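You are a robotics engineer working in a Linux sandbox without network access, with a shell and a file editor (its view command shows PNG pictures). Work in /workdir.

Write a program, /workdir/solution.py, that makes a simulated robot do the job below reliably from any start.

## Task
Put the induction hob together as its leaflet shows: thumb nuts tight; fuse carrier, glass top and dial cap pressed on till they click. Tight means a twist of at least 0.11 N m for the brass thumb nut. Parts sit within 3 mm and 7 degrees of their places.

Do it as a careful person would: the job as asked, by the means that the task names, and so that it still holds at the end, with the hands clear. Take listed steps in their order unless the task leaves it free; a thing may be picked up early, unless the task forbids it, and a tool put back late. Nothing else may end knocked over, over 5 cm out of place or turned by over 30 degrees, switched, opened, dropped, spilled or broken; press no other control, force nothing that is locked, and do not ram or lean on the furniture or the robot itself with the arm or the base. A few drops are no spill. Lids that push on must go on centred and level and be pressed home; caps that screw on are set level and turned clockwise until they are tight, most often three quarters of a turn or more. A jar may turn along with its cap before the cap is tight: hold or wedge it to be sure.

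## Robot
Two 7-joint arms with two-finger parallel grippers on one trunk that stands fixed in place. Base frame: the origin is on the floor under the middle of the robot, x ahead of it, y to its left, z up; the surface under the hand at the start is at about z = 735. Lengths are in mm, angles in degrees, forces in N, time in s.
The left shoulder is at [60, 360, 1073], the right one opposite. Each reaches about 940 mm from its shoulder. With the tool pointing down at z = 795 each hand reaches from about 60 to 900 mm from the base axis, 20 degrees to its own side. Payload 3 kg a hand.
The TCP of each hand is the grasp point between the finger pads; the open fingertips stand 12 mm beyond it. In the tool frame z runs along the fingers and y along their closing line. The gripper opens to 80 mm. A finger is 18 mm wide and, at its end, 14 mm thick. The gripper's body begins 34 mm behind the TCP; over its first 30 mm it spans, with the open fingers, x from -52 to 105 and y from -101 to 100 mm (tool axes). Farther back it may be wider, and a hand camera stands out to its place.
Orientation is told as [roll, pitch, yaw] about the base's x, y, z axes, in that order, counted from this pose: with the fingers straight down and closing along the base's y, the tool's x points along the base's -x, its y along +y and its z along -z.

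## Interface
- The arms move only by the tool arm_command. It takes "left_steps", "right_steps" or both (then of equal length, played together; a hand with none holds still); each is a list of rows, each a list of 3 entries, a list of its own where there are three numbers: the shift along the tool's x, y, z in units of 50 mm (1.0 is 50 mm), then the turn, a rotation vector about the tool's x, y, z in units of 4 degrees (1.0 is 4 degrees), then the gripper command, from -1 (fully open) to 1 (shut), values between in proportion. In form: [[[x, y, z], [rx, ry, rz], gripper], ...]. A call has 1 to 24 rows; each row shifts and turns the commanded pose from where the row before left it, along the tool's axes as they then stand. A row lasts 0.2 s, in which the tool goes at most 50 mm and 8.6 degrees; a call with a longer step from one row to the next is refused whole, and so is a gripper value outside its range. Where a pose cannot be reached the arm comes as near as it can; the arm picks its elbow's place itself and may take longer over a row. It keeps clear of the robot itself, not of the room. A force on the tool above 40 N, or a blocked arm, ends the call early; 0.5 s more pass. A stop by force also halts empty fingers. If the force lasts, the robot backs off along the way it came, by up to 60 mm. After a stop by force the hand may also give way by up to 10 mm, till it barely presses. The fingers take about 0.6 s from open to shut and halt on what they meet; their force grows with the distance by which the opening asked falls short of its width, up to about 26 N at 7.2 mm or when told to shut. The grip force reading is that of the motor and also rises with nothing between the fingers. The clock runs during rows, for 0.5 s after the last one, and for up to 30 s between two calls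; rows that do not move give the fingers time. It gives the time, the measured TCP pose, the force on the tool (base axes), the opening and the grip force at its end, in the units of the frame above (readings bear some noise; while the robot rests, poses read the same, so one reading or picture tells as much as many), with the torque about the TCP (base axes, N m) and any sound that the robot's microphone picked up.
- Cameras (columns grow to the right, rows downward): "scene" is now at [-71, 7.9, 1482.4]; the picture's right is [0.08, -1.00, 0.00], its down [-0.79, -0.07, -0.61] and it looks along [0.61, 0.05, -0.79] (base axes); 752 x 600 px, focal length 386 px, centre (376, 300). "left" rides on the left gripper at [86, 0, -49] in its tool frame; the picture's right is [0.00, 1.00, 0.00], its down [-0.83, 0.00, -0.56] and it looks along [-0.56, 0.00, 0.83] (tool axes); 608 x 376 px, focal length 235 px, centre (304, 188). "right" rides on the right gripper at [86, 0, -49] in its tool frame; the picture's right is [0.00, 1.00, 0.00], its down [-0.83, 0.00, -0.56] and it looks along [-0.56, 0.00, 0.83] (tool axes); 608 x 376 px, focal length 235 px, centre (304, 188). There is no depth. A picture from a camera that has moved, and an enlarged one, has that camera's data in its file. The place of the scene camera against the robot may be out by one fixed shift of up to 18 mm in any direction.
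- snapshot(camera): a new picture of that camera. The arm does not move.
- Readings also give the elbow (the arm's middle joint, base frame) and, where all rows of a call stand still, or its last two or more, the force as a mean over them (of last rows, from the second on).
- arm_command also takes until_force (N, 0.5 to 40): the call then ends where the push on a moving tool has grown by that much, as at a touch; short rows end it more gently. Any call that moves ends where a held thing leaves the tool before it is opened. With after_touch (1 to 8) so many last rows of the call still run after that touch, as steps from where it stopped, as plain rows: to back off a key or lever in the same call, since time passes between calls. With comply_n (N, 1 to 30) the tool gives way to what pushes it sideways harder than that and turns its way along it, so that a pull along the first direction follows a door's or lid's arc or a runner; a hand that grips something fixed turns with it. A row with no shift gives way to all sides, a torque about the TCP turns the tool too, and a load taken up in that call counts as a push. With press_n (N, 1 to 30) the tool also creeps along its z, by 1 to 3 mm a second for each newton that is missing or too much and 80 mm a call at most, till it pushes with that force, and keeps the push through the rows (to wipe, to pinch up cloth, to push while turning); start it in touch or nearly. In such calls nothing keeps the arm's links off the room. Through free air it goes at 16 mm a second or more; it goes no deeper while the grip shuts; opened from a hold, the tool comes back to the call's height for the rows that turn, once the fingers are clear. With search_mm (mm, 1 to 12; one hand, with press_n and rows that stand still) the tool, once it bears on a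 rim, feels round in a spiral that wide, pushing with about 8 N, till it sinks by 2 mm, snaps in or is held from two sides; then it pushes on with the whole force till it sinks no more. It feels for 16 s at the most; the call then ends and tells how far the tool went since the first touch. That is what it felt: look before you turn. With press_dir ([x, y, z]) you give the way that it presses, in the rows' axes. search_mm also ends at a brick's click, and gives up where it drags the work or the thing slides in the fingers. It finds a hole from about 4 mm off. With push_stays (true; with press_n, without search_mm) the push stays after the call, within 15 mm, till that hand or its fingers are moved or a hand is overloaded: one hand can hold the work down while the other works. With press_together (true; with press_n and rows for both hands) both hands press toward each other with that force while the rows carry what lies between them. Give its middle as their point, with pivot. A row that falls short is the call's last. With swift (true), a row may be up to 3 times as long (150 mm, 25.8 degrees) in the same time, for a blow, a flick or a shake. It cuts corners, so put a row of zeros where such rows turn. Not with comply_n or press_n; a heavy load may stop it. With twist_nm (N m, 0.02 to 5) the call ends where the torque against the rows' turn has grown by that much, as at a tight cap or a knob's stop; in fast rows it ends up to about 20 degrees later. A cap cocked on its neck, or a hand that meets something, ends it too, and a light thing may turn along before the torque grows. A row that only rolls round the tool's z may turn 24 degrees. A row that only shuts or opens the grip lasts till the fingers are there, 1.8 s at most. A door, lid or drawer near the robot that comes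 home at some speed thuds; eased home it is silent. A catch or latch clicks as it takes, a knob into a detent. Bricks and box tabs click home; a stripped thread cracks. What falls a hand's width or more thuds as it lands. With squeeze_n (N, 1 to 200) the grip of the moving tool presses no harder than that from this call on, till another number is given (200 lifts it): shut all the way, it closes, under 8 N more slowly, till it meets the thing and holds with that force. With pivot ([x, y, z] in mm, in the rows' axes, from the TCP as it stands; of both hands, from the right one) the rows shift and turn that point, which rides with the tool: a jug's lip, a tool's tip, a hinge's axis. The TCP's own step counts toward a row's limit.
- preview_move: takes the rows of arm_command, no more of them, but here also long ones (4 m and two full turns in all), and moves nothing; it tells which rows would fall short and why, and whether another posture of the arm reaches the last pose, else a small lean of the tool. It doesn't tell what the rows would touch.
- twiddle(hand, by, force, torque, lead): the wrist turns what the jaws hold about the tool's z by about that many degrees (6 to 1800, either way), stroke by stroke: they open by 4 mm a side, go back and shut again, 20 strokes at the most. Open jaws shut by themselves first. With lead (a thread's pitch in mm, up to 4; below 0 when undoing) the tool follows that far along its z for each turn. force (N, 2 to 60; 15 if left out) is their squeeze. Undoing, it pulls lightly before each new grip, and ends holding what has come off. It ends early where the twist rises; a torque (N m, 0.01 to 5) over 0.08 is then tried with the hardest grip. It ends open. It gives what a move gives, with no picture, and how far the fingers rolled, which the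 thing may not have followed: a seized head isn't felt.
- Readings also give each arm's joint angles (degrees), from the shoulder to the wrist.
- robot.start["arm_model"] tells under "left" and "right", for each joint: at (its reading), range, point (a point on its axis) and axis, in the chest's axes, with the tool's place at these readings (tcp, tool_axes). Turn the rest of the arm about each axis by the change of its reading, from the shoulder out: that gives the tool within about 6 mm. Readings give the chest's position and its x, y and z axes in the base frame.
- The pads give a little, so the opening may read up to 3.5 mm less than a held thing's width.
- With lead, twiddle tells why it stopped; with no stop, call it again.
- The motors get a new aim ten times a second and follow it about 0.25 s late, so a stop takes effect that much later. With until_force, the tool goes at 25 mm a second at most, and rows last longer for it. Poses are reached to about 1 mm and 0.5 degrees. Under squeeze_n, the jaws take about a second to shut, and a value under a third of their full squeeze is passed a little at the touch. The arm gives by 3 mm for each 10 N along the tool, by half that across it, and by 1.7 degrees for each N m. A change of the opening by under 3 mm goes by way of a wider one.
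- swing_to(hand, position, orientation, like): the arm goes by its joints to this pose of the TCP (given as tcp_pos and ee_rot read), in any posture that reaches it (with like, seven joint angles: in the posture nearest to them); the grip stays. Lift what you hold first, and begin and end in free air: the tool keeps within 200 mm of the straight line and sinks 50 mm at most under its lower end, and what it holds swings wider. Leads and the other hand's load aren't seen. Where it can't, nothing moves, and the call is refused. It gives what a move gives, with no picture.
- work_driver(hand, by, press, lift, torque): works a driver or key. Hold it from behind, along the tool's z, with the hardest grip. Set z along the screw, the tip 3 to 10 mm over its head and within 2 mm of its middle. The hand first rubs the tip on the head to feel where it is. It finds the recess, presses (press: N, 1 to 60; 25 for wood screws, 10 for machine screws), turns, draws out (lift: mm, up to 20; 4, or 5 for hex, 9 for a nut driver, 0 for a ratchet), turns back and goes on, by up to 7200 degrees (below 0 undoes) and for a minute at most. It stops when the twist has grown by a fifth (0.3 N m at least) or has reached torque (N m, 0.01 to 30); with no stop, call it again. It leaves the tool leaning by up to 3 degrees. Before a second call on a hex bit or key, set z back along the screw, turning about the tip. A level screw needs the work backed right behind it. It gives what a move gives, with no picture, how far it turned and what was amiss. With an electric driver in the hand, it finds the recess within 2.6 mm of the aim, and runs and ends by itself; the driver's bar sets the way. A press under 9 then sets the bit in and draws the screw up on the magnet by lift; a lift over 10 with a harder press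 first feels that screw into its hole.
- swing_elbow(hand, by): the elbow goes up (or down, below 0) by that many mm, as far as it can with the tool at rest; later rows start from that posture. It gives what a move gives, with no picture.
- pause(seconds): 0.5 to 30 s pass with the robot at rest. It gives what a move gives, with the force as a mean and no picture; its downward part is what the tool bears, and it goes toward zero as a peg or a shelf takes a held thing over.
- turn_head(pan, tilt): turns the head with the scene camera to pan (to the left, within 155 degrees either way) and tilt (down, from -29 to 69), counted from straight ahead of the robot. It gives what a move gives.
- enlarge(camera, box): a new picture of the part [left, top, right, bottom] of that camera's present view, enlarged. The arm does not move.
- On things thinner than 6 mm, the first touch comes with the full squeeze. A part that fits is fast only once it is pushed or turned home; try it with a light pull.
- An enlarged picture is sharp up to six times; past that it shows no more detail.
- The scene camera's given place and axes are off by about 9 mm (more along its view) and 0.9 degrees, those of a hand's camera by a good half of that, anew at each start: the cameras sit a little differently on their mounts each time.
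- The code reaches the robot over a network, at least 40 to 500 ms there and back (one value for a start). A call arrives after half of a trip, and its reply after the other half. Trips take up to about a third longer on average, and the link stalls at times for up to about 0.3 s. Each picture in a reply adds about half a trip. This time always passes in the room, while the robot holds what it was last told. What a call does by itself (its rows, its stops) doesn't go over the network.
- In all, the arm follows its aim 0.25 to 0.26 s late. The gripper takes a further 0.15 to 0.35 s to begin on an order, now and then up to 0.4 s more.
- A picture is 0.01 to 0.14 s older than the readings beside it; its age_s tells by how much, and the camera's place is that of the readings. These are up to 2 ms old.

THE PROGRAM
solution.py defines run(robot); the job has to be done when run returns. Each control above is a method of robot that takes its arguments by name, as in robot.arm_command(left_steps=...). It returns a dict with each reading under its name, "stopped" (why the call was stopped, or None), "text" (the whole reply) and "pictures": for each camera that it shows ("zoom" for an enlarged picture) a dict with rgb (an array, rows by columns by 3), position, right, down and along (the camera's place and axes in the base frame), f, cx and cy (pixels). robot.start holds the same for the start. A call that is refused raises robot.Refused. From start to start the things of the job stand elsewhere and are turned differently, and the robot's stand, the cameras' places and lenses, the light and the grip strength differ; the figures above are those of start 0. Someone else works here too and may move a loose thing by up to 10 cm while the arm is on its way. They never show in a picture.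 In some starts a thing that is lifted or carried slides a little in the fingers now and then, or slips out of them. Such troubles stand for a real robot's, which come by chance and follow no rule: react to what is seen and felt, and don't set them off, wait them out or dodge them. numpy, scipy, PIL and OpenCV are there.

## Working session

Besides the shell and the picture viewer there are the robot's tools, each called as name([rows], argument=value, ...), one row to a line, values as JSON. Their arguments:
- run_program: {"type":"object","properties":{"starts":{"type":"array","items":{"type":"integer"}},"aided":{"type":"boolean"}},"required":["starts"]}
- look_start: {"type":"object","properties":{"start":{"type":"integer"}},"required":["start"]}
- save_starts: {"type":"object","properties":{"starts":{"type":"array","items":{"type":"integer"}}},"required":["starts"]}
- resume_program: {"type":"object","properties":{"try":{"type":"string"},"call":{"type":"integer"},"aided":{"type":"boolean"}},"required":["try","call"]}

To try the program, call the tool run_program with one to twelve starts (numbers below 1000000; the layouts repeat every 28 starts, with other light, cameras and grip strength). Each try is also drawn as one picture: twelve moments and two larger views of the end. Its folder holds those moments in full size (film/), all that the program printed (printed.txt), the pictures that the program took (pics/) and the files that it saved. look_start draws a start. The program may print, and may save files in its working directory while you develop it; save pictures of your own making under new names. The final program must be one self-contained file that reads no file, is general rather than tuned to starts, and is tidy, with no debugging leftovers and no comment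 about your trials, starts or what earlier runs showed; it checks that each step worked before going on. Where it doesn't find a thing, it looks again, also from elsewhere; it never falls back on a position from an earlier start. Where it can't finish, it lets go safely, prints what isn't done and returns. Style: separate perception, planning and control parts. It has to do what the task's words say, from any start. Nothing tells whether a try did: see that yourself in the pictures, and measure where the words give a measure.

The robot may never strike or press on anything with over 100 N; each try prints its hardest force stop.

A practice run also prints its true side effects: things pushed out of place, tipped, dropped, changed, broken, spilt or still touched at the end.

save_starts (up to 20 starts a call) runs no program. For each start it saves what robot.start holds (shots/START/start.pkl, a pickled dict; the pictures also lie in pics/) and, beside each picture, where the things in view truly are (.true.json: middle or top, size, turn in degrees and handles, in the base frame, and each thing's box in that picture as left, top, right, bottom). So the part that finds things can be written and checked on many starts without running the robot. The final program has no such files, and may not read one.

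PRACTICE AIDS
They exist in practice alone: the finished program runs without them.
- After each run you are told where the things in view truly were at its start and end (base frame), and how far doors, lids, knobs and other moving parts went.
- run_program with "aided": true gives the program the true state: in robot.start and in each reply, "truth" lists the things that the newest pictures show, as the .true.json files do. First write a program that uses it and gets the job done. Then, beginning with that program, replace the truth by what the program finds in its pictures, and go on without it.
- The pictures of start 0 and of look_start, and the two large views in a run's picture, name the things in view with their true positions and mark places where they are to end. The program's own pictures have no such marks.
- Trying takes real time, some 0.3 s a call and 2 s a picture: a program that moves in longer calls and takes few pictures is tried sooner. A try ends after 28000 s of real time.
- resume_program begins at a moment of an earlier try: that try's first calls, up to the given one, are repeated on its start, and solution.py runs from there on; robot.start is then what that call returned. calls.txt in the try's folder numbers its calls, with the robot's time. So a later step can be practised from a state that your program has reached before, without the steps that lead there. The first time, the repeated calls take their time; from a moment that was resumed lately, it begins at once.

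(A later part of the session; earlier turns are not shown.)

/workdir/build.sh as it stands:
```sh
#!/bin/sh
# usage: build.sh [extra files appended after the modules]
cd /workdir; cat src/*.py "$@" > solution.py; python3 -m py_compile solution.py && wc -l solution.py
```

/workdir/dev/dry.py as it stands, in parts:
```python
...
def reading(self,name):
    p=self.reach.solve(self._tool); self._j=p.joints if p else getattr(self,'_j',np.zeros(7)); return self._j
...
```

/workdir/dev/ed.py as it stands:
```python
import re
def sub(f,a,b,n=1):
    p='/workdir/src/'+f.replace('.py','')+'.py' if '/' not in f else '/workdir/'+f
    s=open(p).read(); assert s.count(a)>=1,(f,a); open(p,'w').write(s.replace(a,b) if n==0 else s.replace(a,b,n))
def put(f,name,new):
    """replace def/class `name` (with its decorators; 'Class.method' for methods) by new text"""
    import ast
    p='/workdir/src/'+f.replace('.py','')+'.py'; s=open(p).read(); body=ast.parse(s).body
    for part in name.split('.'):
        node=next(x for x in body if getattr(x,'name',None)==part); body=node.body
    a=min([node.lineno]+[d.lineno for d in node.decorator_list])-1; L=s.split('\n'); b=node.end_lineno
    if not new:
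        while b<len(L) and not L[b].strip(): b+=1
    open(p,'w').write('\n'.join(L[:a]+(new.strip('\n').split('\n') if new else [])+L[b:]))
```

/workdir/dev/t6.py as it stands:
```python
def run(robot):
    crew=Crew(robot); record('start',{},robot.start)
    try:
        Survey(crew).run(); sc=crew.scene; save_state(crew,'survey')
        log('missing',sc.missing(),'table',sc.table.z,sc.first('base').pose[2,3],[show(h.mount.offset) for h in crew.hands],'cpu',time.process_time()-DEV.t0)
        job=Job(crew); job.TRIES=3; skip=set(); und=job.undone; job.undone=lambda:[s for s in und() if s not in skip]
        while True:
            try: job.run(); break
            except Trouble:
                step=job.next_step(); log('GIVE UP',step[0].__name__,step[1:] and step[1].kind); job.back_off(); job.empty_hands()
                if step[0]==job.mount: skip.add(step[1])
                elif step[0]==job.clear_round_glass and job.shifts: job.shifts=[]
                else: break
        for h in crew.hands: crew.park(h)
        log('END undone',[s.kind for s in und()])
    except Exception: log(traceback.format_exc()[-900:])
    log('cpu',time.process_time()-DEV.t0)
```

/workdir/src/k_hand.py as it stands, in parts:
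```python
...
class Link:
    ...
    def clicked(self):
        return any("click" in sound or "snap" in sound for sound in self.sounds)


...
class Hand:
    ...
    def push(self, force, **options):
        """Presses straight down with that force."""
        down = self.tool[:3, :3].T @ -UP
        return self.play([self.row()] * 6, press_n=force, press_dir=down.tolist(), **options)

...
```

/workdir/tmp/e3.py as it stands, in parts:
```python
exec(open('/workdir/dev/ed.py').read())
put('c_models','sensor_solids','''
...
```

```bash
cd /workdir && cat src/n_pair.py src/z_job.py
```

```text
class Pair:
    """Both hands, carrying the glass or the base between them by two of its corners."""
    SQUEEZES = {"glass": 22.0, "base": 28.0}
    GIVE = 0.15  # mm for each newton

    def __init__(self, crew, finder):
        self.crew, self.scene, self.finder = crew, crew.scene, finder
        self.hands, self.link = crew.hands, crew.link
        self.body = self.grips = None

    @property
    def squeeze(self):
        left, right = self.hands
        line = unit((right.tool[:3, 3] - left.tool[:3, 3]) * (1, 1, 0))
        return float((right.reading("force") - left.reading("force")) @ line / 2)

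    @property
    def gap(self):
        return distance(*(hand.tool for hand in self.hands))

    @property
    def push(self):
        """The downward push of both hands together; below zero while they bear a weight."""
        return float(sum(hand.reading("force")[2] for hand in self.hands))

    def move(self, goals, step=25.0, count=1, **options):
        count = max(count, *(len(hand.rows([goal], step)) for hand, goal in zip(self.hands, goals)))
        rows = {f"{hand.side}_steps": hand.rows([goal], step, count) for hand, goal in zip(self.hands, goals)}
        return self.link.call("arm_command", **rows, **options)

    @staticmethod
    def spread(tools, by):
        line = unit((tools[1][:3, 3] - tools[0][:3, 3]) * (1, 1, 0))
        return shifted(tools[0], -by * line), shifted(tools[1], by * line)

    def pictures(self):
        return [hand.snapshot() for hand in self.hands]

    def take(self, body, goal):
        """Straddles two corners of a thing, so that it can be carried to the goal, and presses them together."""
        crew, self.body = self.crew, body
        starts = [shifted(body.pose, share * unit(goal[:3, 3] - body.pose[:3, 3])) for share in (0, 4, 8)]
        plan = next(filter(None, (plan_cradles(crew.reaches, body.kind, [start, goal], crew.relief(body)) for start in starts)), None)
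        if plan is None:
            raise Trouble(f"the hands can't hold the {body.kind} on its way")
        for hand in self.hands:
            crew.park(hand)
        for hand, tool in zip(self.hands, self.spread([body.pose @ grip for grip in plan[1]], 6)):
            hand.asked = CRADLE_OPENING
            hand.travel(raised(tool, 70), crew.relief())
        self.finder.confirm(body, self.pictures())
        wide = self.spread([body.pose @ grip for grip in plan[1]], 6)
        self.move([raised(tool, 32) for tool in wide])
        if self.move(wide, step=4, until_force=8)["stopped"]:
            raise Trouble(f"the fingers met something beside the {body.kind}")
        self.move([hand.tool for hand in self.hands], count=9, press_n=self.SQUEEZES[body.kind], press_together=True)
        self.grips = [inverse(body.pose) @ hand.tool for hand in self.hands]
        if self.squeeze < self.SQUEEZES[body.kind] / 2:
            raise Trouble(f"the hands did not close on the {body.kind}")

    def carry(self, pose, step=20.0):
        """Carries the load in a straight line, leg by leg; the gap between the hands is trimmed to keep the squeeze."""
        body, start = self.body, self.body.pose
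        legs = int(max(distance(start, pose) / 40, angle_between(start, pose) / 8)) + 1
        for leg in range(1, legs + 1):
            self.scene.move(body, blend(start, pose, leg / legs))
            goals = [body.pose @ grip for grip in self.grips]
            gap = self.gap + 2 * self.GIVE * (self.squeeze - self.SQUEEZES[body.kind])
            reply = self.move(self.spread(goals, (gap - distance(*goals)) / 2), step)
            if self.squeeze < 5:
                raise Lost(body)
            if halted(reply) or fell_short(reply):
                raise Trouble(f"the hands were stopped with the {body.kind}")

    def see_load(self, pictures):
        """Finds how the load sits between the hands."""
        if self.scene.refit(self.body, pictures, Belief((3, 3, 2, 1.5, 1.5, 1)), (4, 2, 1, 0.5)):
            self.grips = [inverse(self.body.pose) @ hand.tool for hand in self.hands]

    def bring(self, goal):
        """Lifts the load over what is in its way and holds it above the goal."""
        body, relief = self.body, self.crew.relief(self.body)
        under = np.vstack([body.shape.skin * (1, 1, 0)] + [apply(grip, hand_points(CRADLE_OPENING)[::3]) for grip in self.grips])
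        way = [blend(body.pose, goal, share) for share in np.linspace(0, 1, 12)]
        height = max(pose[2, 3] - relief.headroom(apply(pose, under), 6) for pose in way) + 12
        height = max(height, body.pose[2, 3] + 12, goal[2, 3] + 12)
        self.carry(raised(body.pose, 10), 4)
        self.see_load(self.pictures())
        self.carry(raised(body.pose, height - body.pose[2, 3]), 10)
        self.carry(raised(goal, height - goal[2, 3]))

    def lower(self, goal, begin, force):
        """Lowers the load from that height over the goal till the hands push with that force, it clicks, or it is off them."""
        self.link.sounds.clear()
        with contextlib.suppress(Trouble):
            for height in np.arange(begin, -8, -1.5):
                self.carry(raised(goal, height), 3)
                if self.push > force or self.link.clicked():
                    return

    def release(self):
        """Draws the hands apart till they are clear of the load, and up."""
        wanted = self.gap + 12 * bool(self.grips)
        self.grips = None
        for _ in range(5):
            if self.gap < wanted - 1:
                self.move(self.spread([hand.tool for hand in self.hands], min(8.0, (wanted - self.gap) / 2 + 1)), step=4)
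        for height, step in ((25, 8), (45, 25)):
            above = [raised(hand.tool, height) for hand in self.hands]
            if self.move(above, step)["stopped"]:
                self.move(above, step)

    def lay(self, body, goal):
        """Takes the glass or the base to another place."""
        self.take(body, goal)
        self.bring(goal)
        self.carry(raised(goal, 12), 10)
        self.see_load(self.pictures())
        self.lower(goal, 3, -2)
        self.release()
        self.scene.move(body, goal)
        self.finder.confirm(body, self.pictures())

    def put_on(self, body, seat):
        """Puts the glass on the base and presses it home."""
        base = self.scene.first(seat.parent)
        self.take(body, seat.nearest(base.pose, body.pose))
        self.bring(base.pose @ seat.pose)
        for height in (seat.entry + 8, seat.entry + 2):
            self.carry(raised(base.pose @ seat.pose, height), 8)
            pictures = self.pictures()
            self.see_load(pictures)
            if not self.scene.refit(base, pictures, NUDGED):
                raise Lost(base)
        self.lower(base.pose @ seat.pose, seat.entry, 22)
        self.release()
        self.scene.refit(body, self.pictures(), Belief((2, 2, 4, 1.5, 1.5, 1)), (5, 2.5, 1, 0.5))


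# ======================================================================================
# The job, in the leaflet's order
# ======================================================================================

class Job:
    """The base is filled while it stands on the glass, where both hands reach it; then it goes back on the table."""
    SHIFT = 62.0  # how far the glass can be moved along its rest
    NEAR = 300.0  # parts this near to its middle may be freed by that
    TRIES = 6

    def __init__(self, crew):
        self.crew, self.scene = crew, crew.scene
        self.finder = Finder(crew)
        self.handler, self.pair = Handler(crew, self.finder), Pair(crew, self.finder)
        self.base, self.glass, self.rest = map(self.scene.first, ("base", "glass", "rest"))
        self.parts = {}  # the part of each seat that has been begun
        self.fastened, self.checked = set(), set()  # the seats that have clicked or come tight; those found right
        self.shifts, self.cleared = [0.0, self.SHIFT, -self.SHIFT], False

    def undone(self):
        return [seat for seat in LEAFLET if seat not in self.checked or self.parts[seat] not in self.scene.parents]

    def next_step(self):
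        """The step that is due, with its arguments; None when all is done."""
        seat = next(iter(self.undone()), None)
        on_table = self.base.pose[2, 3] < self.scene.table.z + 10 and not self.handler.holder(self.base)
        on_glass = not on_table and not self.handler.holder(self.base)
        if seat is None:
            return None
        if not self.cleared:
            return self.clear_round_glass,
        if seat is LEAFLET[0] and not on_glass:
            return self.raise_base,
        if seat.kind == "glass":
            return (self.close, seat) if on_table else (self.lower_base,)
        return self.mount, seat

    def run(self):
        """Does step after step; after trouble it sets things right and does the step that is then due."""
        troubles, lost = collections.Counter(), []
        while step := self.next_step():
            try:
                if lost:
                    self.empty_hands()
                    self.finder.find_again(lost[-1].body, lost[-1].near)
                    lost.pop()
                else:
                    step[0](*step[1:])
            except Trouble as trouble:
                troubles[step] += 1
                if troubles[step] == self.TRIES:
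                    raise
                lost += [trouble] * isinstance(trouble, Lost)
                self.back_off()

    def back_off(self):
        if self.pair.grips:
            self.pair.release()
        for hand in self.crew.hands:
            if hand.tool[2, 3] < self.scene.table.z + 180:
                hand.rise(50, 10)

    def empty_hands(self):
        for hand in self.crew.hands:
            if hand.load:
                self.handler.put_aside(hand.load)

    def stack(self, shift):
        """The glass, that far along its rest, and the base on top of it."""
        home = raised(self.rest.pose, SHAPES["rest"].high[2])
        return [Body("glass", home @ pose_of((shift, 0, 0))), Body("base", raised(home, SHAPES["glass"].high[2]))]

    def working_shift(self):
        """Where the glass is to lie while it bears the base, so that the base can afterwards be set down beside it."""
        glass, base = self.stack(0.0)
        relief = Relief(self.scene.table, [glass, *self.scene.without(self.glass, self.base, *self.scene.loose())])
        return self.SHIFT if plan_stand(self.crew.reaches, base.pose, glass.pose, relief) is None else 0.0

    def working_relief(self, body, *others):
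        """The relief as it will be with the base on the glass, where it may wander a little, without that body."""
        glass, base = self.stack(self.working_shift)
        bases = [Body("base", shifted(base.pose, 14 * heading(angle))) for angle in range(0, 360, 60)]
        return Relief(self.scene.table, [*self.scene.without(body, self.glass, self.base), glass, *bases, *others])

    def crowded(self, within=np.inf):
        """The parts, within that distance of the rest, that the hands could hardly take once the base is on the glass."""
        near = [body for body in self.scene.loose() if distance(body.pose, self.rest.pose) < within]
        return [body for body in near if not can_take(holds_of(self.crew.reaches, body.kind, 28), body.pose, self.working_relief(body))]

    def clear_away(self, body):
        """Moves a part to a place where the glass and the base will not be in the way."""
        swept = [self.stack(shift)[0] for shift in (self.SHIFT, -self.SHIFT) if self.shifts]
        self.handler.make_room(body)
        self.handler.put_aside(body, later=self.working_relief(body, Body("base", self.base.pose), *swept))

    def clear_crowded(self, within=np.inf):
        for body in self.crowded(within):
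            with contextlib.suppress(NoWay):
                self.clear_away(body)

    def shift_glass(self, shift):
        crew, scene = self.crew, self.scene
        if abs(apply(inverse(self.rest.pose), self.glass.pose[:3, 3])[0] - shift) < 12:
            return
        goal = glass_on_rest(self.rest.pose, shift, Relief(scene.table, [self.base]))
        for body in scene.loose():
            if overlap(body, Body("glass", raised(goal, -1))) > 0:
                self.clear_away(body)
        self.pair.lay(self.glass, goal)

    def clear_round_glass(self):
        """Gets the parts out from under the glass, which is shifted to uncover them, from beside it and from far behind it."""
        scene = self.scene
        self.empty_hands()
        while self.shifts and (scene.missing() or self.crowded(self.NEAR)):
            shift = self.shifts[0]
            self.shift_glass(shift)
            for across, far in ((-80, 210), (80, 210), (0, 210), (-50, 290), (50, 290)) if shift else ():
                if scene.missing() and (far < 250 or len(self.shifts) == 1):
                    spot = apply(self.rest.pose, (-np.sign(shift) * 135, across, 8))
                    scene.bodies += self.finder.inspect(spot, scene.missing(), scene.bodies, far, 65)
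            self.clear_crowded(self.NEAR)
            self.shifts.pop(0)
        self.shift_glass(self.working_shift)
        self.shifts.clear()
        self.clear_crowded()
        self.cleared = True

    def raise_base(self):
        goals = [self.glass.pose @ pose_of((-self.working_shift, 0, SHAPES["glass"].high[2]))]
        self.handler.set_down(*self.handler.fetch(self.base, goals))

    def part_for(self, seat):
        if seat not in self.parts:
            free = [body for body in self.scene.loose(seat.kind) if body not in self.parts.values()]
            if not free:
                self.finder.search(self.finder.overview())
                raise Trouble(f"the {seat.kind} has not been found")
            self.parts[seat] = free[0]
        return self.parts[seat]

    def mount(self, seat):
        """Puts one part on, fastens it and checks it."""
        handler, body, hand = self.handler, self.part_for(seat), None
        if not handler.holder(body):
            self.empty_hands()
        self.checked.discard(seat)
        self.crew.link.sounds.clear()
        if body not in self.scene.parents:
            self.fastened.discard(seat)
            hand = handler.seat(body, seat)
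            if seat.fastening != "thread":
                handler.let_go(hand, 45)
        if seat.fastening and seat not in self.fastened:
            hand = handler.tighten(body, seat, hand) if seat.fastening == "thread" else self.click(body, seat, hand)
            self.fastened.add(seat)
        off, turned = handler.error(body, seat, hand)
        if not seat.fastening and (off > 1.4 or turned > 3):
            off, turned = handler.error(body, seat, handler.press(body, 7, hand))
        if off > 2.4 or turned > 5.5:
            if seat.fastening:
                self.fastened.discard(seat)
            else:
                del self.scene.parents[body]
            raise Trouble(f"the {seat.kind} does not sit right")
        self.scene.move(body, seat.nearest(self.scene.parents[body].pose, body.pose))
        self.checked.add(seat)

    def click(self, body, seat, hand):
        """Presses a part that has not clicked yet; if it then neither clicks nor sits right, it is to be put on anew."""
        if not self.crew.link.clicked():
            hand = self.handler.press(body, 29, hand)
        if not self.crew.link.clicked() and self.handler.error(body, seat, hand)[0] > 1:
            del self.scene.parents[body]
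            raise Trouble(f"the {seat.kind} does not click")
        return hand

    def lower_base(self):
        """Takes the filled base to the table; the cap is moved if it lies in the way."""
        crew, caps = self.crew, self.scene.loose("cap")
        self.empty_hands()
        plans = (plan_stand(crew.reaches, self.base.pose, self.glass.pose, crew.relief(self.base, *gone)) for gone in ([], caps))
        goal = next((plan for plan in plans if plan is not None), None)
        if goal is None:
            raise Trouble("there is no place on the table for the base")
        for cap in caps:
            later = Relief(self.scene.table, [*self.scene.without(cap), Body("glass", raised(goal, 38))])
            if later.room(cap.cloud + 3 * UP) < 6:
                self.handler.put_aside(cap, later=later)
        self.pair.lay(self.base, goal)

    def close(self, seat):
        """Puts the glass on, and presses it home if it has not gone there."""
        glass, link = self.glass, self.crew.link
        self.pair.put_on(glass, seat)
        off = distance(glass.pose, self.base.pose @ seat.pose)
        if off < 8 and (off > 2.5 or not link.clicked()):
            self.handler.press(glass, 29)
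        if not link.clicked():
            raise Trouble("the glass does not click")
        glass.pose = flat_pose(*glass.pose[:2, 3], (self.base.pose @ seat.pose)[2, 3], yaw_of(glass.pose))
        self.scene.parents[glass], self.parts[seat] = self.base, glass
        self.checked.add(seat)


def run(robot):
    crew, job = Crew(robot), None
    try:
        Survey(crew).run()
        job = Job(crew)
        job.run()
    except Trouble as trouble:
        print(f"Gave up: {trouble}. Not done:", ", ".join(seat.kind for seat in (job.undone() if job else LEAFLET)))
        if job:
            with contextlib.suppress(Trouble):
                job.back_off()
                job.empty_hands()
    for hand in crew.hands:
        with contextlib.suppress(Trouble):
            crew.park(hand)
```

```bash
cd /workdir && cat v.sh lg.sh && ./v.sh 024_start39 745 790 | cut -c1-220 | head -70
```

```text
#!/bin/sh
# usage: v.sh RUN from to : compact view of a log's stretch
awk -v a=$2 -v b=$3 '{n=substr($1,2)+0} n>=a && n<=b' runs/$1/log.txt | sed -E "s/stops so far[^N]*N//; s/ [0-9]+s\]/]/; s/\('press_dir'[^)]*\)//; s/\('([a-z_]+)', ([^)]*)\)/\1=\2/g; s/  \. arm_c/./; s/ vs truth / T/; s/ tilt 0$//; s/ +/ /g; s/([a-z]):[0-9]+/\1/g" | grep -vE "${N:-zzzz}" | cut -c1-${W:-140}
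#!/bin/sh
# usage: lg.sh RUN [from-call [to-call]] : only the lines of a log that tell of something unusual
grep -E "missing \[|END|upright|TROUBLE|GIVE|lower -> False|lower -> True.*xy \[ *-?[2-9]|FIT-FAIL|find_again|^[^(]*press |Error|cpu|File|thud|crack${X:+|$X}" /workdir/runs/$1/log.txt | awk -v a=${2:-0} -v b=${3:-99999} '{n=substr($1,2)+0; if(n>=a&&n<=b||$1!~/^\[/)print}' | sed -E 's/ vs truth / T/; s/ tilt 0$//; s/ [0-9]+s\]/]/; s/(<module>|run):[0-9]+ //g; s/([a-z]):[0-9]+/\1/g' | cut -c1-${W:-125}
[745] fit glass 0.78 d -0.5 -1.7 -2.2 -0.3 0.5 -0.4
[746] . l z 819.9 F [6.3, 20.5, -4.0] w 52.1 r z 820.3 F [-5.6, -18.9, -2.5] w 51.4 
[747] . l z 847.7 F [7.7, 20.2, -4.2] w 52.2 r z 847.9 F [-6.7, -19.7, -2.4] w 51.4 
[748] . l z 846.4 F [6.5, 20.9, -4.5] w 52.2 r z 846.9 F [-6.9, -20.8, -2.9] w 51.4 
[749] . l z 846.4 F [7.0, 20.8, -4.3] w 52.1 r z 848.1 F [-7.0, -19.9, -2.3] w 51.3 
[750] . l z 846.2 F [7.5, 21.0, -4.8] w 52.1 r z 848.9 F [-7.2, -20.0, -3.2] w 51.4 
[751] . l z 847.0 F [5.8, 19.4, -3.7] w 52.1 r z 847.6 F [-8.2, -19.1, -2.7] w 51.4 
[752] . l z 845.3 F [6.3, 17.4, -3.4] w 51.4 r z 848.4 F [-4.7, -18.7, -2.8] w 51.4 
[753] . l z 845.5 F [6.5, 20.7, -4.5] w 53.0 r z 848.8 F [-5.8, -20.9, -2.4] w 51.5 
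[754] . l z 846.2 F [4.7, 18.7, -4.2] w 53.0 r z 847.8 F [-5.4, -18.7, -2.8] w 51.6 
[755] . l z 846.1 F [5.0, 18.9, -4.0] w 52.9 r z 850.2 F [-4.6, -18.3, -2.3] w 52.6 
[756] . l z 845.4 F [5.5, 19.8, -2.8] w 52.9 r z 849.2 F [-5.8, -18.9, -1.9] w 52.5 
[757] . l z 814.9 F [4.4, 21.1, -3.2] w 52.7 r z 820.6 F [-4.0, -20.9, -1.5] w 52.5 
[759] fit glass 0.48 d 2.5 -0.6 -0.5 -1.1 -0.5 1.1
[759] fit base 0.74 d -0.2 0.3 -0.0 -0.0 -0.0 0.0
[760] . l z 808.4 F [5.0, 21.6, -3.7] w 52.3 r z 816.1 F [-4.8, -21.4, -2.4] w 52.5 
[762] fit glass 0.56 d 0.9 -1.7 0.3 -1.0 -0.5 0.7
[762] fit base 0.69 d 0.1 0.0 -0.0 0.0 -0.0 -0.0
[763] . l z 807.4 F [4.9, 21.5, -4.4] w 52.3 r z 813.6 F [-4.7, -21.8, -2.0] w 52.5 
[764] . l z 806.8 F [5.0, 21.9, -0.6] w 52.4 r z 813.3 F [-5.4, -20.7, -1.3] w 52.5 
[765] . l z 806.6 F [2.5, 22.7, 4.4] w 52.4 r z 812.2 F [-5.3, -22.9, 0.0] w 52.5 
[766] . l z 805.7 F [2.0, 21.1, 10.2] w 53.0 r z 809.8 F [-4.8, -22.0, 0.0] w 52.4 
[767] . l z 805.0 F [1.4, 21.4, 16.8] w 53.0 r z 807.0 F [-5.3, -23.8, -0.3] w 52.4 
[768] . l z 801.5 F [0.6, 3.2, -0.2] w 49.4 r z 805.1 F [-0.7, -3.2, -2.2] w 49.9 stopped in row 3 (left hand): the force on the tool passed
[768] TROUBLE the glass is not where it was @ close put_on lower carry
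[769] . l z 801.4 F [-0.1, -1.1, -0.9] w 50.4 r z 805.9 F [0.9, 0.5, 0.4] w 49.2 
[770] . l z 801.4 F [-0.5, -0.8, -0.2] w 50.4 r z 805.7 F [0.9, -0.5, 0.0] w 49.2 
[771] . l z 827.0 F [1.1, -0.7, -0.8] w 50.4 r z 830.2 F [0.8, 0.6, 0.0] w 49.2 
[772] . l z 871.1 F [0.5, 0.6, -0.7] w 50.4 r z 875.0 F [0.5, 0.2, -0.1] w 49.2 
[774] fit glass 0.57 d -2.7 2.1 -3.0 -1.8 -0.6 -0.7
[774] press glass 29
[774] TROUBLE the glass can't be pressed @ run run close press
[775] . l z 920.9 F [0.3, 0.7, 0.1] w 50.4 
[776] . r z 924.9 F [0.2, 0.0, 0.6] w 49.2 
[776] take PAIR glass 749.5 -201.6 777.8 -1.8 -0.6 -140.3 to 746.1 -201.7 772.3 -0.0 -0.0 -139.6
[777] . l z 1332.1 F [-0.2, -0.1, 0.0] w 80.3 
[778] . l z 1335.4 F [0.2, 0.4, -0.6] w 80.3 
[779] . r z 1335.6 F [0.8, -0.6, -0.1] w 80.0 
[780] . r z 1334.6 F [0.2, 0.0, -0.7] w 80.0 
[781] . l z 869.8 F [0.5, -1.5, 1.0] w 50.1 
[782] . r z 870.2 F [-0.5, 0.6, -0.7] w 50.0 
[783] . r z 869.1 F [-0.1, -0.5, 0.2] w 50.0 
[785] fit glass 0.86 d -1.0 2.8 -0.3 -0.2 -0.2 -1.6
[786] . l z 830.3 F [0.0, -1.5, 1.0] w 50.1 r z 830.7 F [-0.3, -0.5, 1.4] w 50.0 
[787] . until_force=8 l z 799.2 F [0.3, 1.1, 0.0] w 50.1 r z 797.9 F [1.1, -1.0, 0.3] w 50.0 
[788] . press_n=22.0 press_together=True l z 799.4 F [7.3, 19.6, 1.2] w 51.2 r z 798.9 F [-8.5, -21.4, 4.9] w 51.1 
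[789] . l z 806.3 F [7.4, 19.4, -3.7] w 51.6 r z 803.9 F [-8.0, -20.2, -3.1] w 51.0 
```

```bash
cd /workdir && cat src/m_handle.py
```

```text
# ======================================================================================
# Control: taking, carrying and seating a part
# ======================================================================================

class Handler:
    """Moves things with one hand. Each method begins from whatever state an earlier try has left."""

    def __init__(self, crew, finder):
        self.crew, self.scene, self.finder = crew, crew.scene, finder

    def holder(self, body):
        return next((hand for hand in self.crew.hands if hand.load is body), None)

    def fetch(self, body, goals, lean=90):
        """Gets a thing into a hand that can set it down at one of the goals, if need be by way of a free place."""
        crew, holds = self.crew, holds_of(self.crew.reaches, body.kind, lean)
        for _ in range(8):
            hand = self.holder(body)
            carry = hand and hand.grip.lean < lean + 8 and plan_carry([(hand.reach, hand.grip)], None, goals, crew.relief())
            if carry:
                return hand, carry.goal
            if not hand and tipped(body.pose):
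                self.set_upright(body)
                continue
            if not hand:
                self.make_room(body)
            if hand or not self.take(body, lambda: plan_carry(holds, body.pose, goals, crew.relief(body))):
                self.put_aside(body, onward(holds, goals, crew.relief(body)))
        raise Trouble(f"no grip on the {body.kind} leads to its place")

    def put_aside(self, body, next_holds=None, later=None):
        """Sets a thing down at a free place from where one of the next holds can take it; later is the relief to go by."""
        crew, hand = self.crew, self.holder(body)
        holds = [(hand.reach, hand.grip)] if hand else holds_of(crew.reaches, body.kind)
        next_holds = holds_of(crew.reaches, body.kind, 10)[:40] if next_holds is None else next_holds

        def plan(then=next_holds, attitude=np.eye(3)):
            relief = crew.relief(body)
            return plan_staging(body.kind, holds, None if hand else body.pose, relief, later or relief, then, attitude)

        if hand:
            carry = plan() or plan(holds) or plan(holds, attitude_of(unit(nearest_up(body.kind, body.pose))))
        else:
            carry = self.take(body, lambda: plan() or plan(holds_of(crew.reaches, body.kind, 19)[:40]))
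        if carry is None:
            raise NoWay(f"there is no free place for the {body.kind}")
        self.set_down(self.holder(body), carry.goal)

    def make_room(self, body):
        """Moves the loose parts that keep the hands from a thing out of the way."""
        crew, scene = self.crew, self.scene

        def free(gone):
            return can_take(holds_of(crew.reaches, body.kind), body.pose, crew.relief(body, *gone))

        near = [other for other in scene.loose() if other is not body and distance(other.pose, body.pose) < 330]
        if free([]) or not free(near):
            return
        for other in sorted(near, key=lambda item: -distance(item.pose, body.pose)):
            fewer = [item for item in near if item is not other]
            near = fewer if free(fewer) else near
        for other in near:
            self.put_aside(other, later=Relief(scene.table, [*scene.bodies, Body("base", body.pose)]))

    def set_upright(self, body):
        """Turns a part that has fallen over nearer to upright."""
        if SYMMETRY.get(body.kind) == 0 and body.pose[2, 2] < -0.95:
            reach = min(self.crew.reaches, key=lambda arm: arm.span(body.centre))
            body.pose = body.pose @ flat_pose(0, 0, 0, yaw_of(body.pose) - bearing(body.centre - reach.shoulder))
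        carry = self.take(body, lambda: plan_righting(self.crew.reaches, body, self.crew.relief(body)))
        if carry is None:
            raise Trouble(f"the {body.kind} has fallen over and can't be set upright")
        self.set_down(self.holder(body), carry.goal)

    def take(self, body, plan):
        """Looks at a thing from just above, grips it and lifts it a little.

        Plan gives the carry for its present pose. That carry is the result; None if there is none.
        """
        crew = self.crew
        for _ in range(4):
            carry = plan()
            if carry is None:
                return None
            hand, planned = crew.use(carry.reach), body.pose
            hand.asked = taking(carry.reach, carry.grip, planned, crew.relief(body))[1]
            hand.travel(raised(planned @ carry.grip.entry, 70), crew.relief())
            self.finder.confirm(body, hand.pictures(body.cloud))
            taken = taking(carry.reach, carry.grip, body.pose, crew.relief(body))
            if taken and distance(planned, body.pose) < 15 and angle_between(planned, body.pose) < 12:
                self.grasp(hand, body, carry.grip, taken[1])
                return carry
        raise Trouble(f"the {body.kind} can't be gripped")

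    def grasp(self, hand, body, grip, opening):
        goal = body.pose @ grip.entry
        clear = max(8.0, body.cloud[:, 2].max() - apply(goal, (0, 0, 12))[2] + 3)
        hand.asked = opening
        hand.move(raised(goal, clear + 6))
        hand.move(raised(goal, clear))
        met = hand.feel(goal, 3, 6) or (distance(hand.tool, goal) > 1.2 and hand.feel(goal, 3, 6))
        if met and distance(hand.tool, goal) > 2.5:
            hand.fail(goal, f"met something beside the {body.kind}")
        hand.jaws(0)
        if not hand.spans(grip.handle.width):
            hand.jaws(opening)
            raise Lost(body)
        off_centre = pose_of(apply(inverse(hand.tool), goal[:3, 3]) * (1, 0, 1))
        hand.load, hand.grip, hand.hold = body, grip, off_centre @ inverse(grip.tool)
        self.scene.parents.pop(body, None)
        hand.move(raised(hand.tool, 14), step=4)
        self.see_load(hand)

    def see_load(self, hand, pictures=None):
        """Finds how the load sits in the fingers, where it may have slid; whether it could be made out."""
        body, scene = hand.load, self.scene
        pictures = pictures or hand.pictures(apply(hand.tool @ hand.hold, body.shape.hull), 3)
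        tool = pictures[0].screens[0].pose
        scene.move(body, tool @ hand.hold)
        firm, loose = (Belief(spread, tool[:3, :3]) for spread in ((1, 0.5, 1, 0.4, 1, 1), (2, 0.5, 2, 1, 3, 1)))
        borne, pose = scene.trial(body, body.pose, pictures, firm, (2, 1, 0.5, 0.3))
        best = borne
        for slide in slides():
            if best > min(0.93, body.borne - 0.05):
                break
            other = scene.trial(body, tool @ slide @ hand.hold, pictures, loose, (2.5, 1, 0.5, 0.3))
            score = other[0] - 0.03 - 0.005 * angle_between(other[1], body.pose)
            if score > best:
                best, (borne, pose) = score, other
        if borne < 0.42:
            return False
        scene.move(body, pose)
        hand.hold, body.borne = inverse(tool) @ pose, max(borne, 0.7)
        if distance(inverse(hand.hold), hand.grip.tool) > 3 or angle_between(inverse(hand.hold), hand.grip.tool) > 6:
            hand.grip = Grip(inverse(hand.hold), hand.grip.handle)
        return True

    def bring(self, hand, pose):
        body = hand.load
        hand.travel(pose @ inverse(hand.hold), self.crew.relief(), apply(hand.hold, body.shape.cloud[::5]), body.kind == "base")

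    def let_go(self, hand, height=60):
        body, grip = hand.load, hand.grip
        self.scene.move(body, hand.tool @ hand.hold)
        hand.load = None
        hand.jaws(grip.opening(2.5, False))
        hand.rise(22, 6)
        hand.rise(height - 22)

    def set_down(self, hand, goal):
        """Carries the load to a flat place."""
        body = hand.load
        self.bring(hand, raised(goal, 24))
        begin = 4 if self.see_load(hand) else 14
        tool = goal @ inverse(hand.hold)
        hand.descend(raised(tool, begin), 1.0)
        hand.feel(raised(tool, -6), 1, 5 if body.kind == "base" else 3)
        self.let_go(hand)
        self.scene.settle(body, apply(goal, body.shape.hull)[:, 2].min())
        self.finder.confirm(body, hand.pictures(body.cloud))

    def seat(self, body, seat):
        """Carries a part over its seat, lines it up by sight and lowers it; gives the hand, which still holds it."""
        scene, parent = self.scene, self.scene.first(seat.parent)
        hand, goal = self.fetch(body, seat.poses(parent.pose), seat.lean)
        self.bring(hand, raised(goal, seat.entry + 22))
        for height in (22, 7):
            hand.descend(raised(goal, seat.entry + height) @ inverse(hand.hold), 2.0)
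            goal = self.line_up(hand, seat, goal)
        for miss in misses():
            hand.descend(shifted(goal, miss + (seat.entry + 1.5) * UP) @ inverse(hand.hold))
            if self.lower(hand, seat, goal):
                scene.parents[body] = parent
                return hand
            hand.rise(seat.entry + 7 - hand.height_over(goal), 4)
            goal = self.line_up(hand, seat, goal)
        hand.rise(25, 10)
        self.put_aside(body)
        raise Trouble(f"the {body.kind} does not go into its seat")

    def line_up(self, hand, seat, goal):
        """Sees the load and its seat in the same pictures, and gives the pose that it is to have."""
        body, grip = hand.load, hand.grip
        pictures = hand.pictures(np.vstack([apply(pose, body.shape.hull) for pose in (hand.tool @ hand.hold, goal)]), 12)
        self.see_load(hand, pictures)
        self.see_parent(seat, pictures)
        goal = seat.nearest(self.scene.first(seat.parent).pose, body.pose)
        if hand.grip is not grip and not setting(hand.reach, hand.grip, [goal], self.crew.relief()):
            raise Trouble(f"the {body.kind} has slid in the fingers")
        return goal

    def see_parent(self, seat, pictures):
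        parent = self.scene.first(seat.parent)
        carrier = parent if parent.kind == "glass" else self.scene.first("base")
        self.finder.follow(carrier, pictures)
        if parent is not carrier and not self.scene.refit(parent, pictures, SEATED, (1.5, 0.7, 0.4)):
            raise Lost(parent)

    def lower(self, hand, seat, goal):
        """Lowers the load into its seat, and feels for the way in if it meets the rim; whether it has gone in."""
        body, link = hand.load, self.crew.link
        for low, step, force in ((seat.entry - 3.5, 0.8, 4), (2.5, 2, 6), (-3, 1, 5)):
            if hand.height_over(goal) > low and hand.feel(raised(hand.tool, low - hand.height_over(goal)), step, force):
                break
        if hand.height_over(goal) > seat.entry - 2.5 and not link.clicked():
            hand.push(8, search_mm=3)
            if not link.clicked():
                goal = self.line_up(hand, seat, goal)
                height, aside = hand.height_over(goal), np.linalg.norm((goal - body.pose)[:2, 3])
                if height > seat.entry - 2 or aside > (3.5 if height < 2.5 else 1.8):
                    return False
        if seat.fastening == "click" and not link.clicked():
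            hand.push(22)
        elif not seat.fastening and hand.height_over(goal) > hand.grip.handle.short + 1.5:
            hand.push(8)
        return True

    def tighten(self, body, seat, hand=None):
        """Screws a nut that sits on its stud down till it is tight; gives the hand that did it."""
        crew, parent, grip = self.crew, self.scene.first(seat.parent), grips_of(body.kind)[0]
        if hand is None:
            carry = plan_carry(holds_of(crew.reaches, body.kind, 0), None, seat.poses(parent.pose), crew.relief(body))
            if carry is None:
                raise Trouble(f"the {body.kind} can't be reached on its stud")
            hand = crew.use(carry.reach)
            hand.asked = grip.opening(4)
            hand.travel(raised(carry.goal @ grip.tool, 30), crew.relief())
            self.see_parent(seat, hand.pictures(body.cloud, 12))
        home = raised(seat.nearest(parent.pose, hand.tool @ inverse(grip.tool)) @ grip.tool, grip.handle.short)
        over, hand.load = raised(home, hand.tool[2, 3] - home[2, 3]), None
        if distance(hand.tool, over) > 1.2 or angle_between(hand.tool, over) > 2 or distance(over, home) > 6:
            hand.jaws(grip.opening(4))
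            hand.move(over, step=4)
            hand.descend(home)
        hand.asked, tight = grip.opening(4), False
        for spell in range(5):
            stop = crew.link.call("twiddle", hand=hand.side, by=900, force=30, torque=1.3 * TIGHT, lead=0.25)["stopped"] or ""
            hand.move(raised(hand.tool, home[2, 3] - hand.tool[2, 3]), step=4)
            tight = bool(stop or spell > 1) and self.resists(hand, grip)
            if tight or "nothing" in stop:
                break
        hand.rise(22, 6)
        hand.rise(23)
        self.scene.move(body, seat.nearest(parent.pose, body.pose))
        if "nothing" in stop and not tight:
            raise Lost(body)
        if not tight:
            raise Trouble(f"the {body.kind} does not come tight")
        return hand

    @staticmethod
    def resists(hand, grip):
        """Takes the nut that stands between the open fingers and turns it slowly; whether that needs the twist asked for."""
        hand.play([hand.row(rotvec=np.radians((0, 0, -12)))] * 2)
        hand.jaws(0)
        held = hand.spans(grip.handle.width)
        stopped = hand.play([hand.row(rotvec=np.radians((0, 0, 2.5)))] * 12, twist_nm=1.1 * TIGHT)["stopped"]
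        hand.jaws(grip.opening(4))
        return held and bool(stopped)

    def error(self, body, seat, hand=None):
        """How far a part is from its seat, in mm and degrees, as that hand sees it or else as it looks from elsewhere."""
        scene, parent = self.scene, self.scene.first(seat.parent)
        released = inverse(parent.pose) @ body.pose
        scene.move(body, seat.nearest(parent.pose, body.pose))
        views = (self.crew.view(body.centre, 130 + body.shape.radius, facing=facing) for facing in (0, 90, -90))
        for viewer in filter(None, itertools.chain([hand], views)):
            pictures = viewer.pictures(body.cloud, 12)
            self.see_parent(seat, pictures)
            starts = [parent.pose @ released, raised(body.pose, seat.entry)]
            if scene.refit(body, pictures, Belief((0.7, 0.7, 4, 3, 3, 3)), least=0.5, starts=starts):
                right = seat.nearest(parent.pose, body.pose)
                return distance(right, body.pose), angle_between(right, body.pose)
        raise Lost(body)

    def press(self, body, force, hand=None):
        """Presses on the middle of a thing's handle with shut fingers; gives the hand that did it."""
        crew = self.crew
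        found = plan_press(crew.reaches, body, crew.relief(), hand and hand.tool)
        if found is None:
            raise Trouble(f"the {body.kind} can't be pressed")
        hand, tool = crew.use(found[0]), found[1]
        hand.asked = 0.0
        hand.travel(raised(tool, 30), crew.relief())
        hand.move(raised(tool, 6))
        if hand.feel(raised(tool, -8), 1, 4):
            hand.push(force)
        hand.rise(45)
        hand.jaws(60)
        return hand
```

```bash
cd /workdir && python3 - <<'E'
exec(open('/workdir/dev/ed.py').read())
sub('n_pair','''                if self.push > force or self.link.clicked():''','''                if sum(self.pushes) > force or max(self.pushes) > 14 or self.link.clicked():''')
sub('n_pair','''    def push(self):
        """The downward push of both hands together; below zero while they bear a weight."""
        return float(sum(hand.reading("force")[2] for hand in self.hands))''','''    def pushes(self):
        """The downward push of each hand; below zero while it bears a weight."""
        return [hand.reading("force")[2] for hand in self.hands]''')
sub('n_pair','''till the hands push with that force, it clicks, or it is off them."""''','''till the hands push with that force, it catches or it clicks."""''')
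E
grep -n "\.push\b" src/*.py dev/harness.py | head; ./build.sh dev/harness.py dev/t6.py
```

```text
src/m_handle.py:208:            hand.push(8, search_mm=3)
src/m_handle.py:215:            hand.push(22)
src/m_handle.py:217:            hand.push(8)
src/m_handle.py:289:            hand.push(force)
3090 solution.py
```

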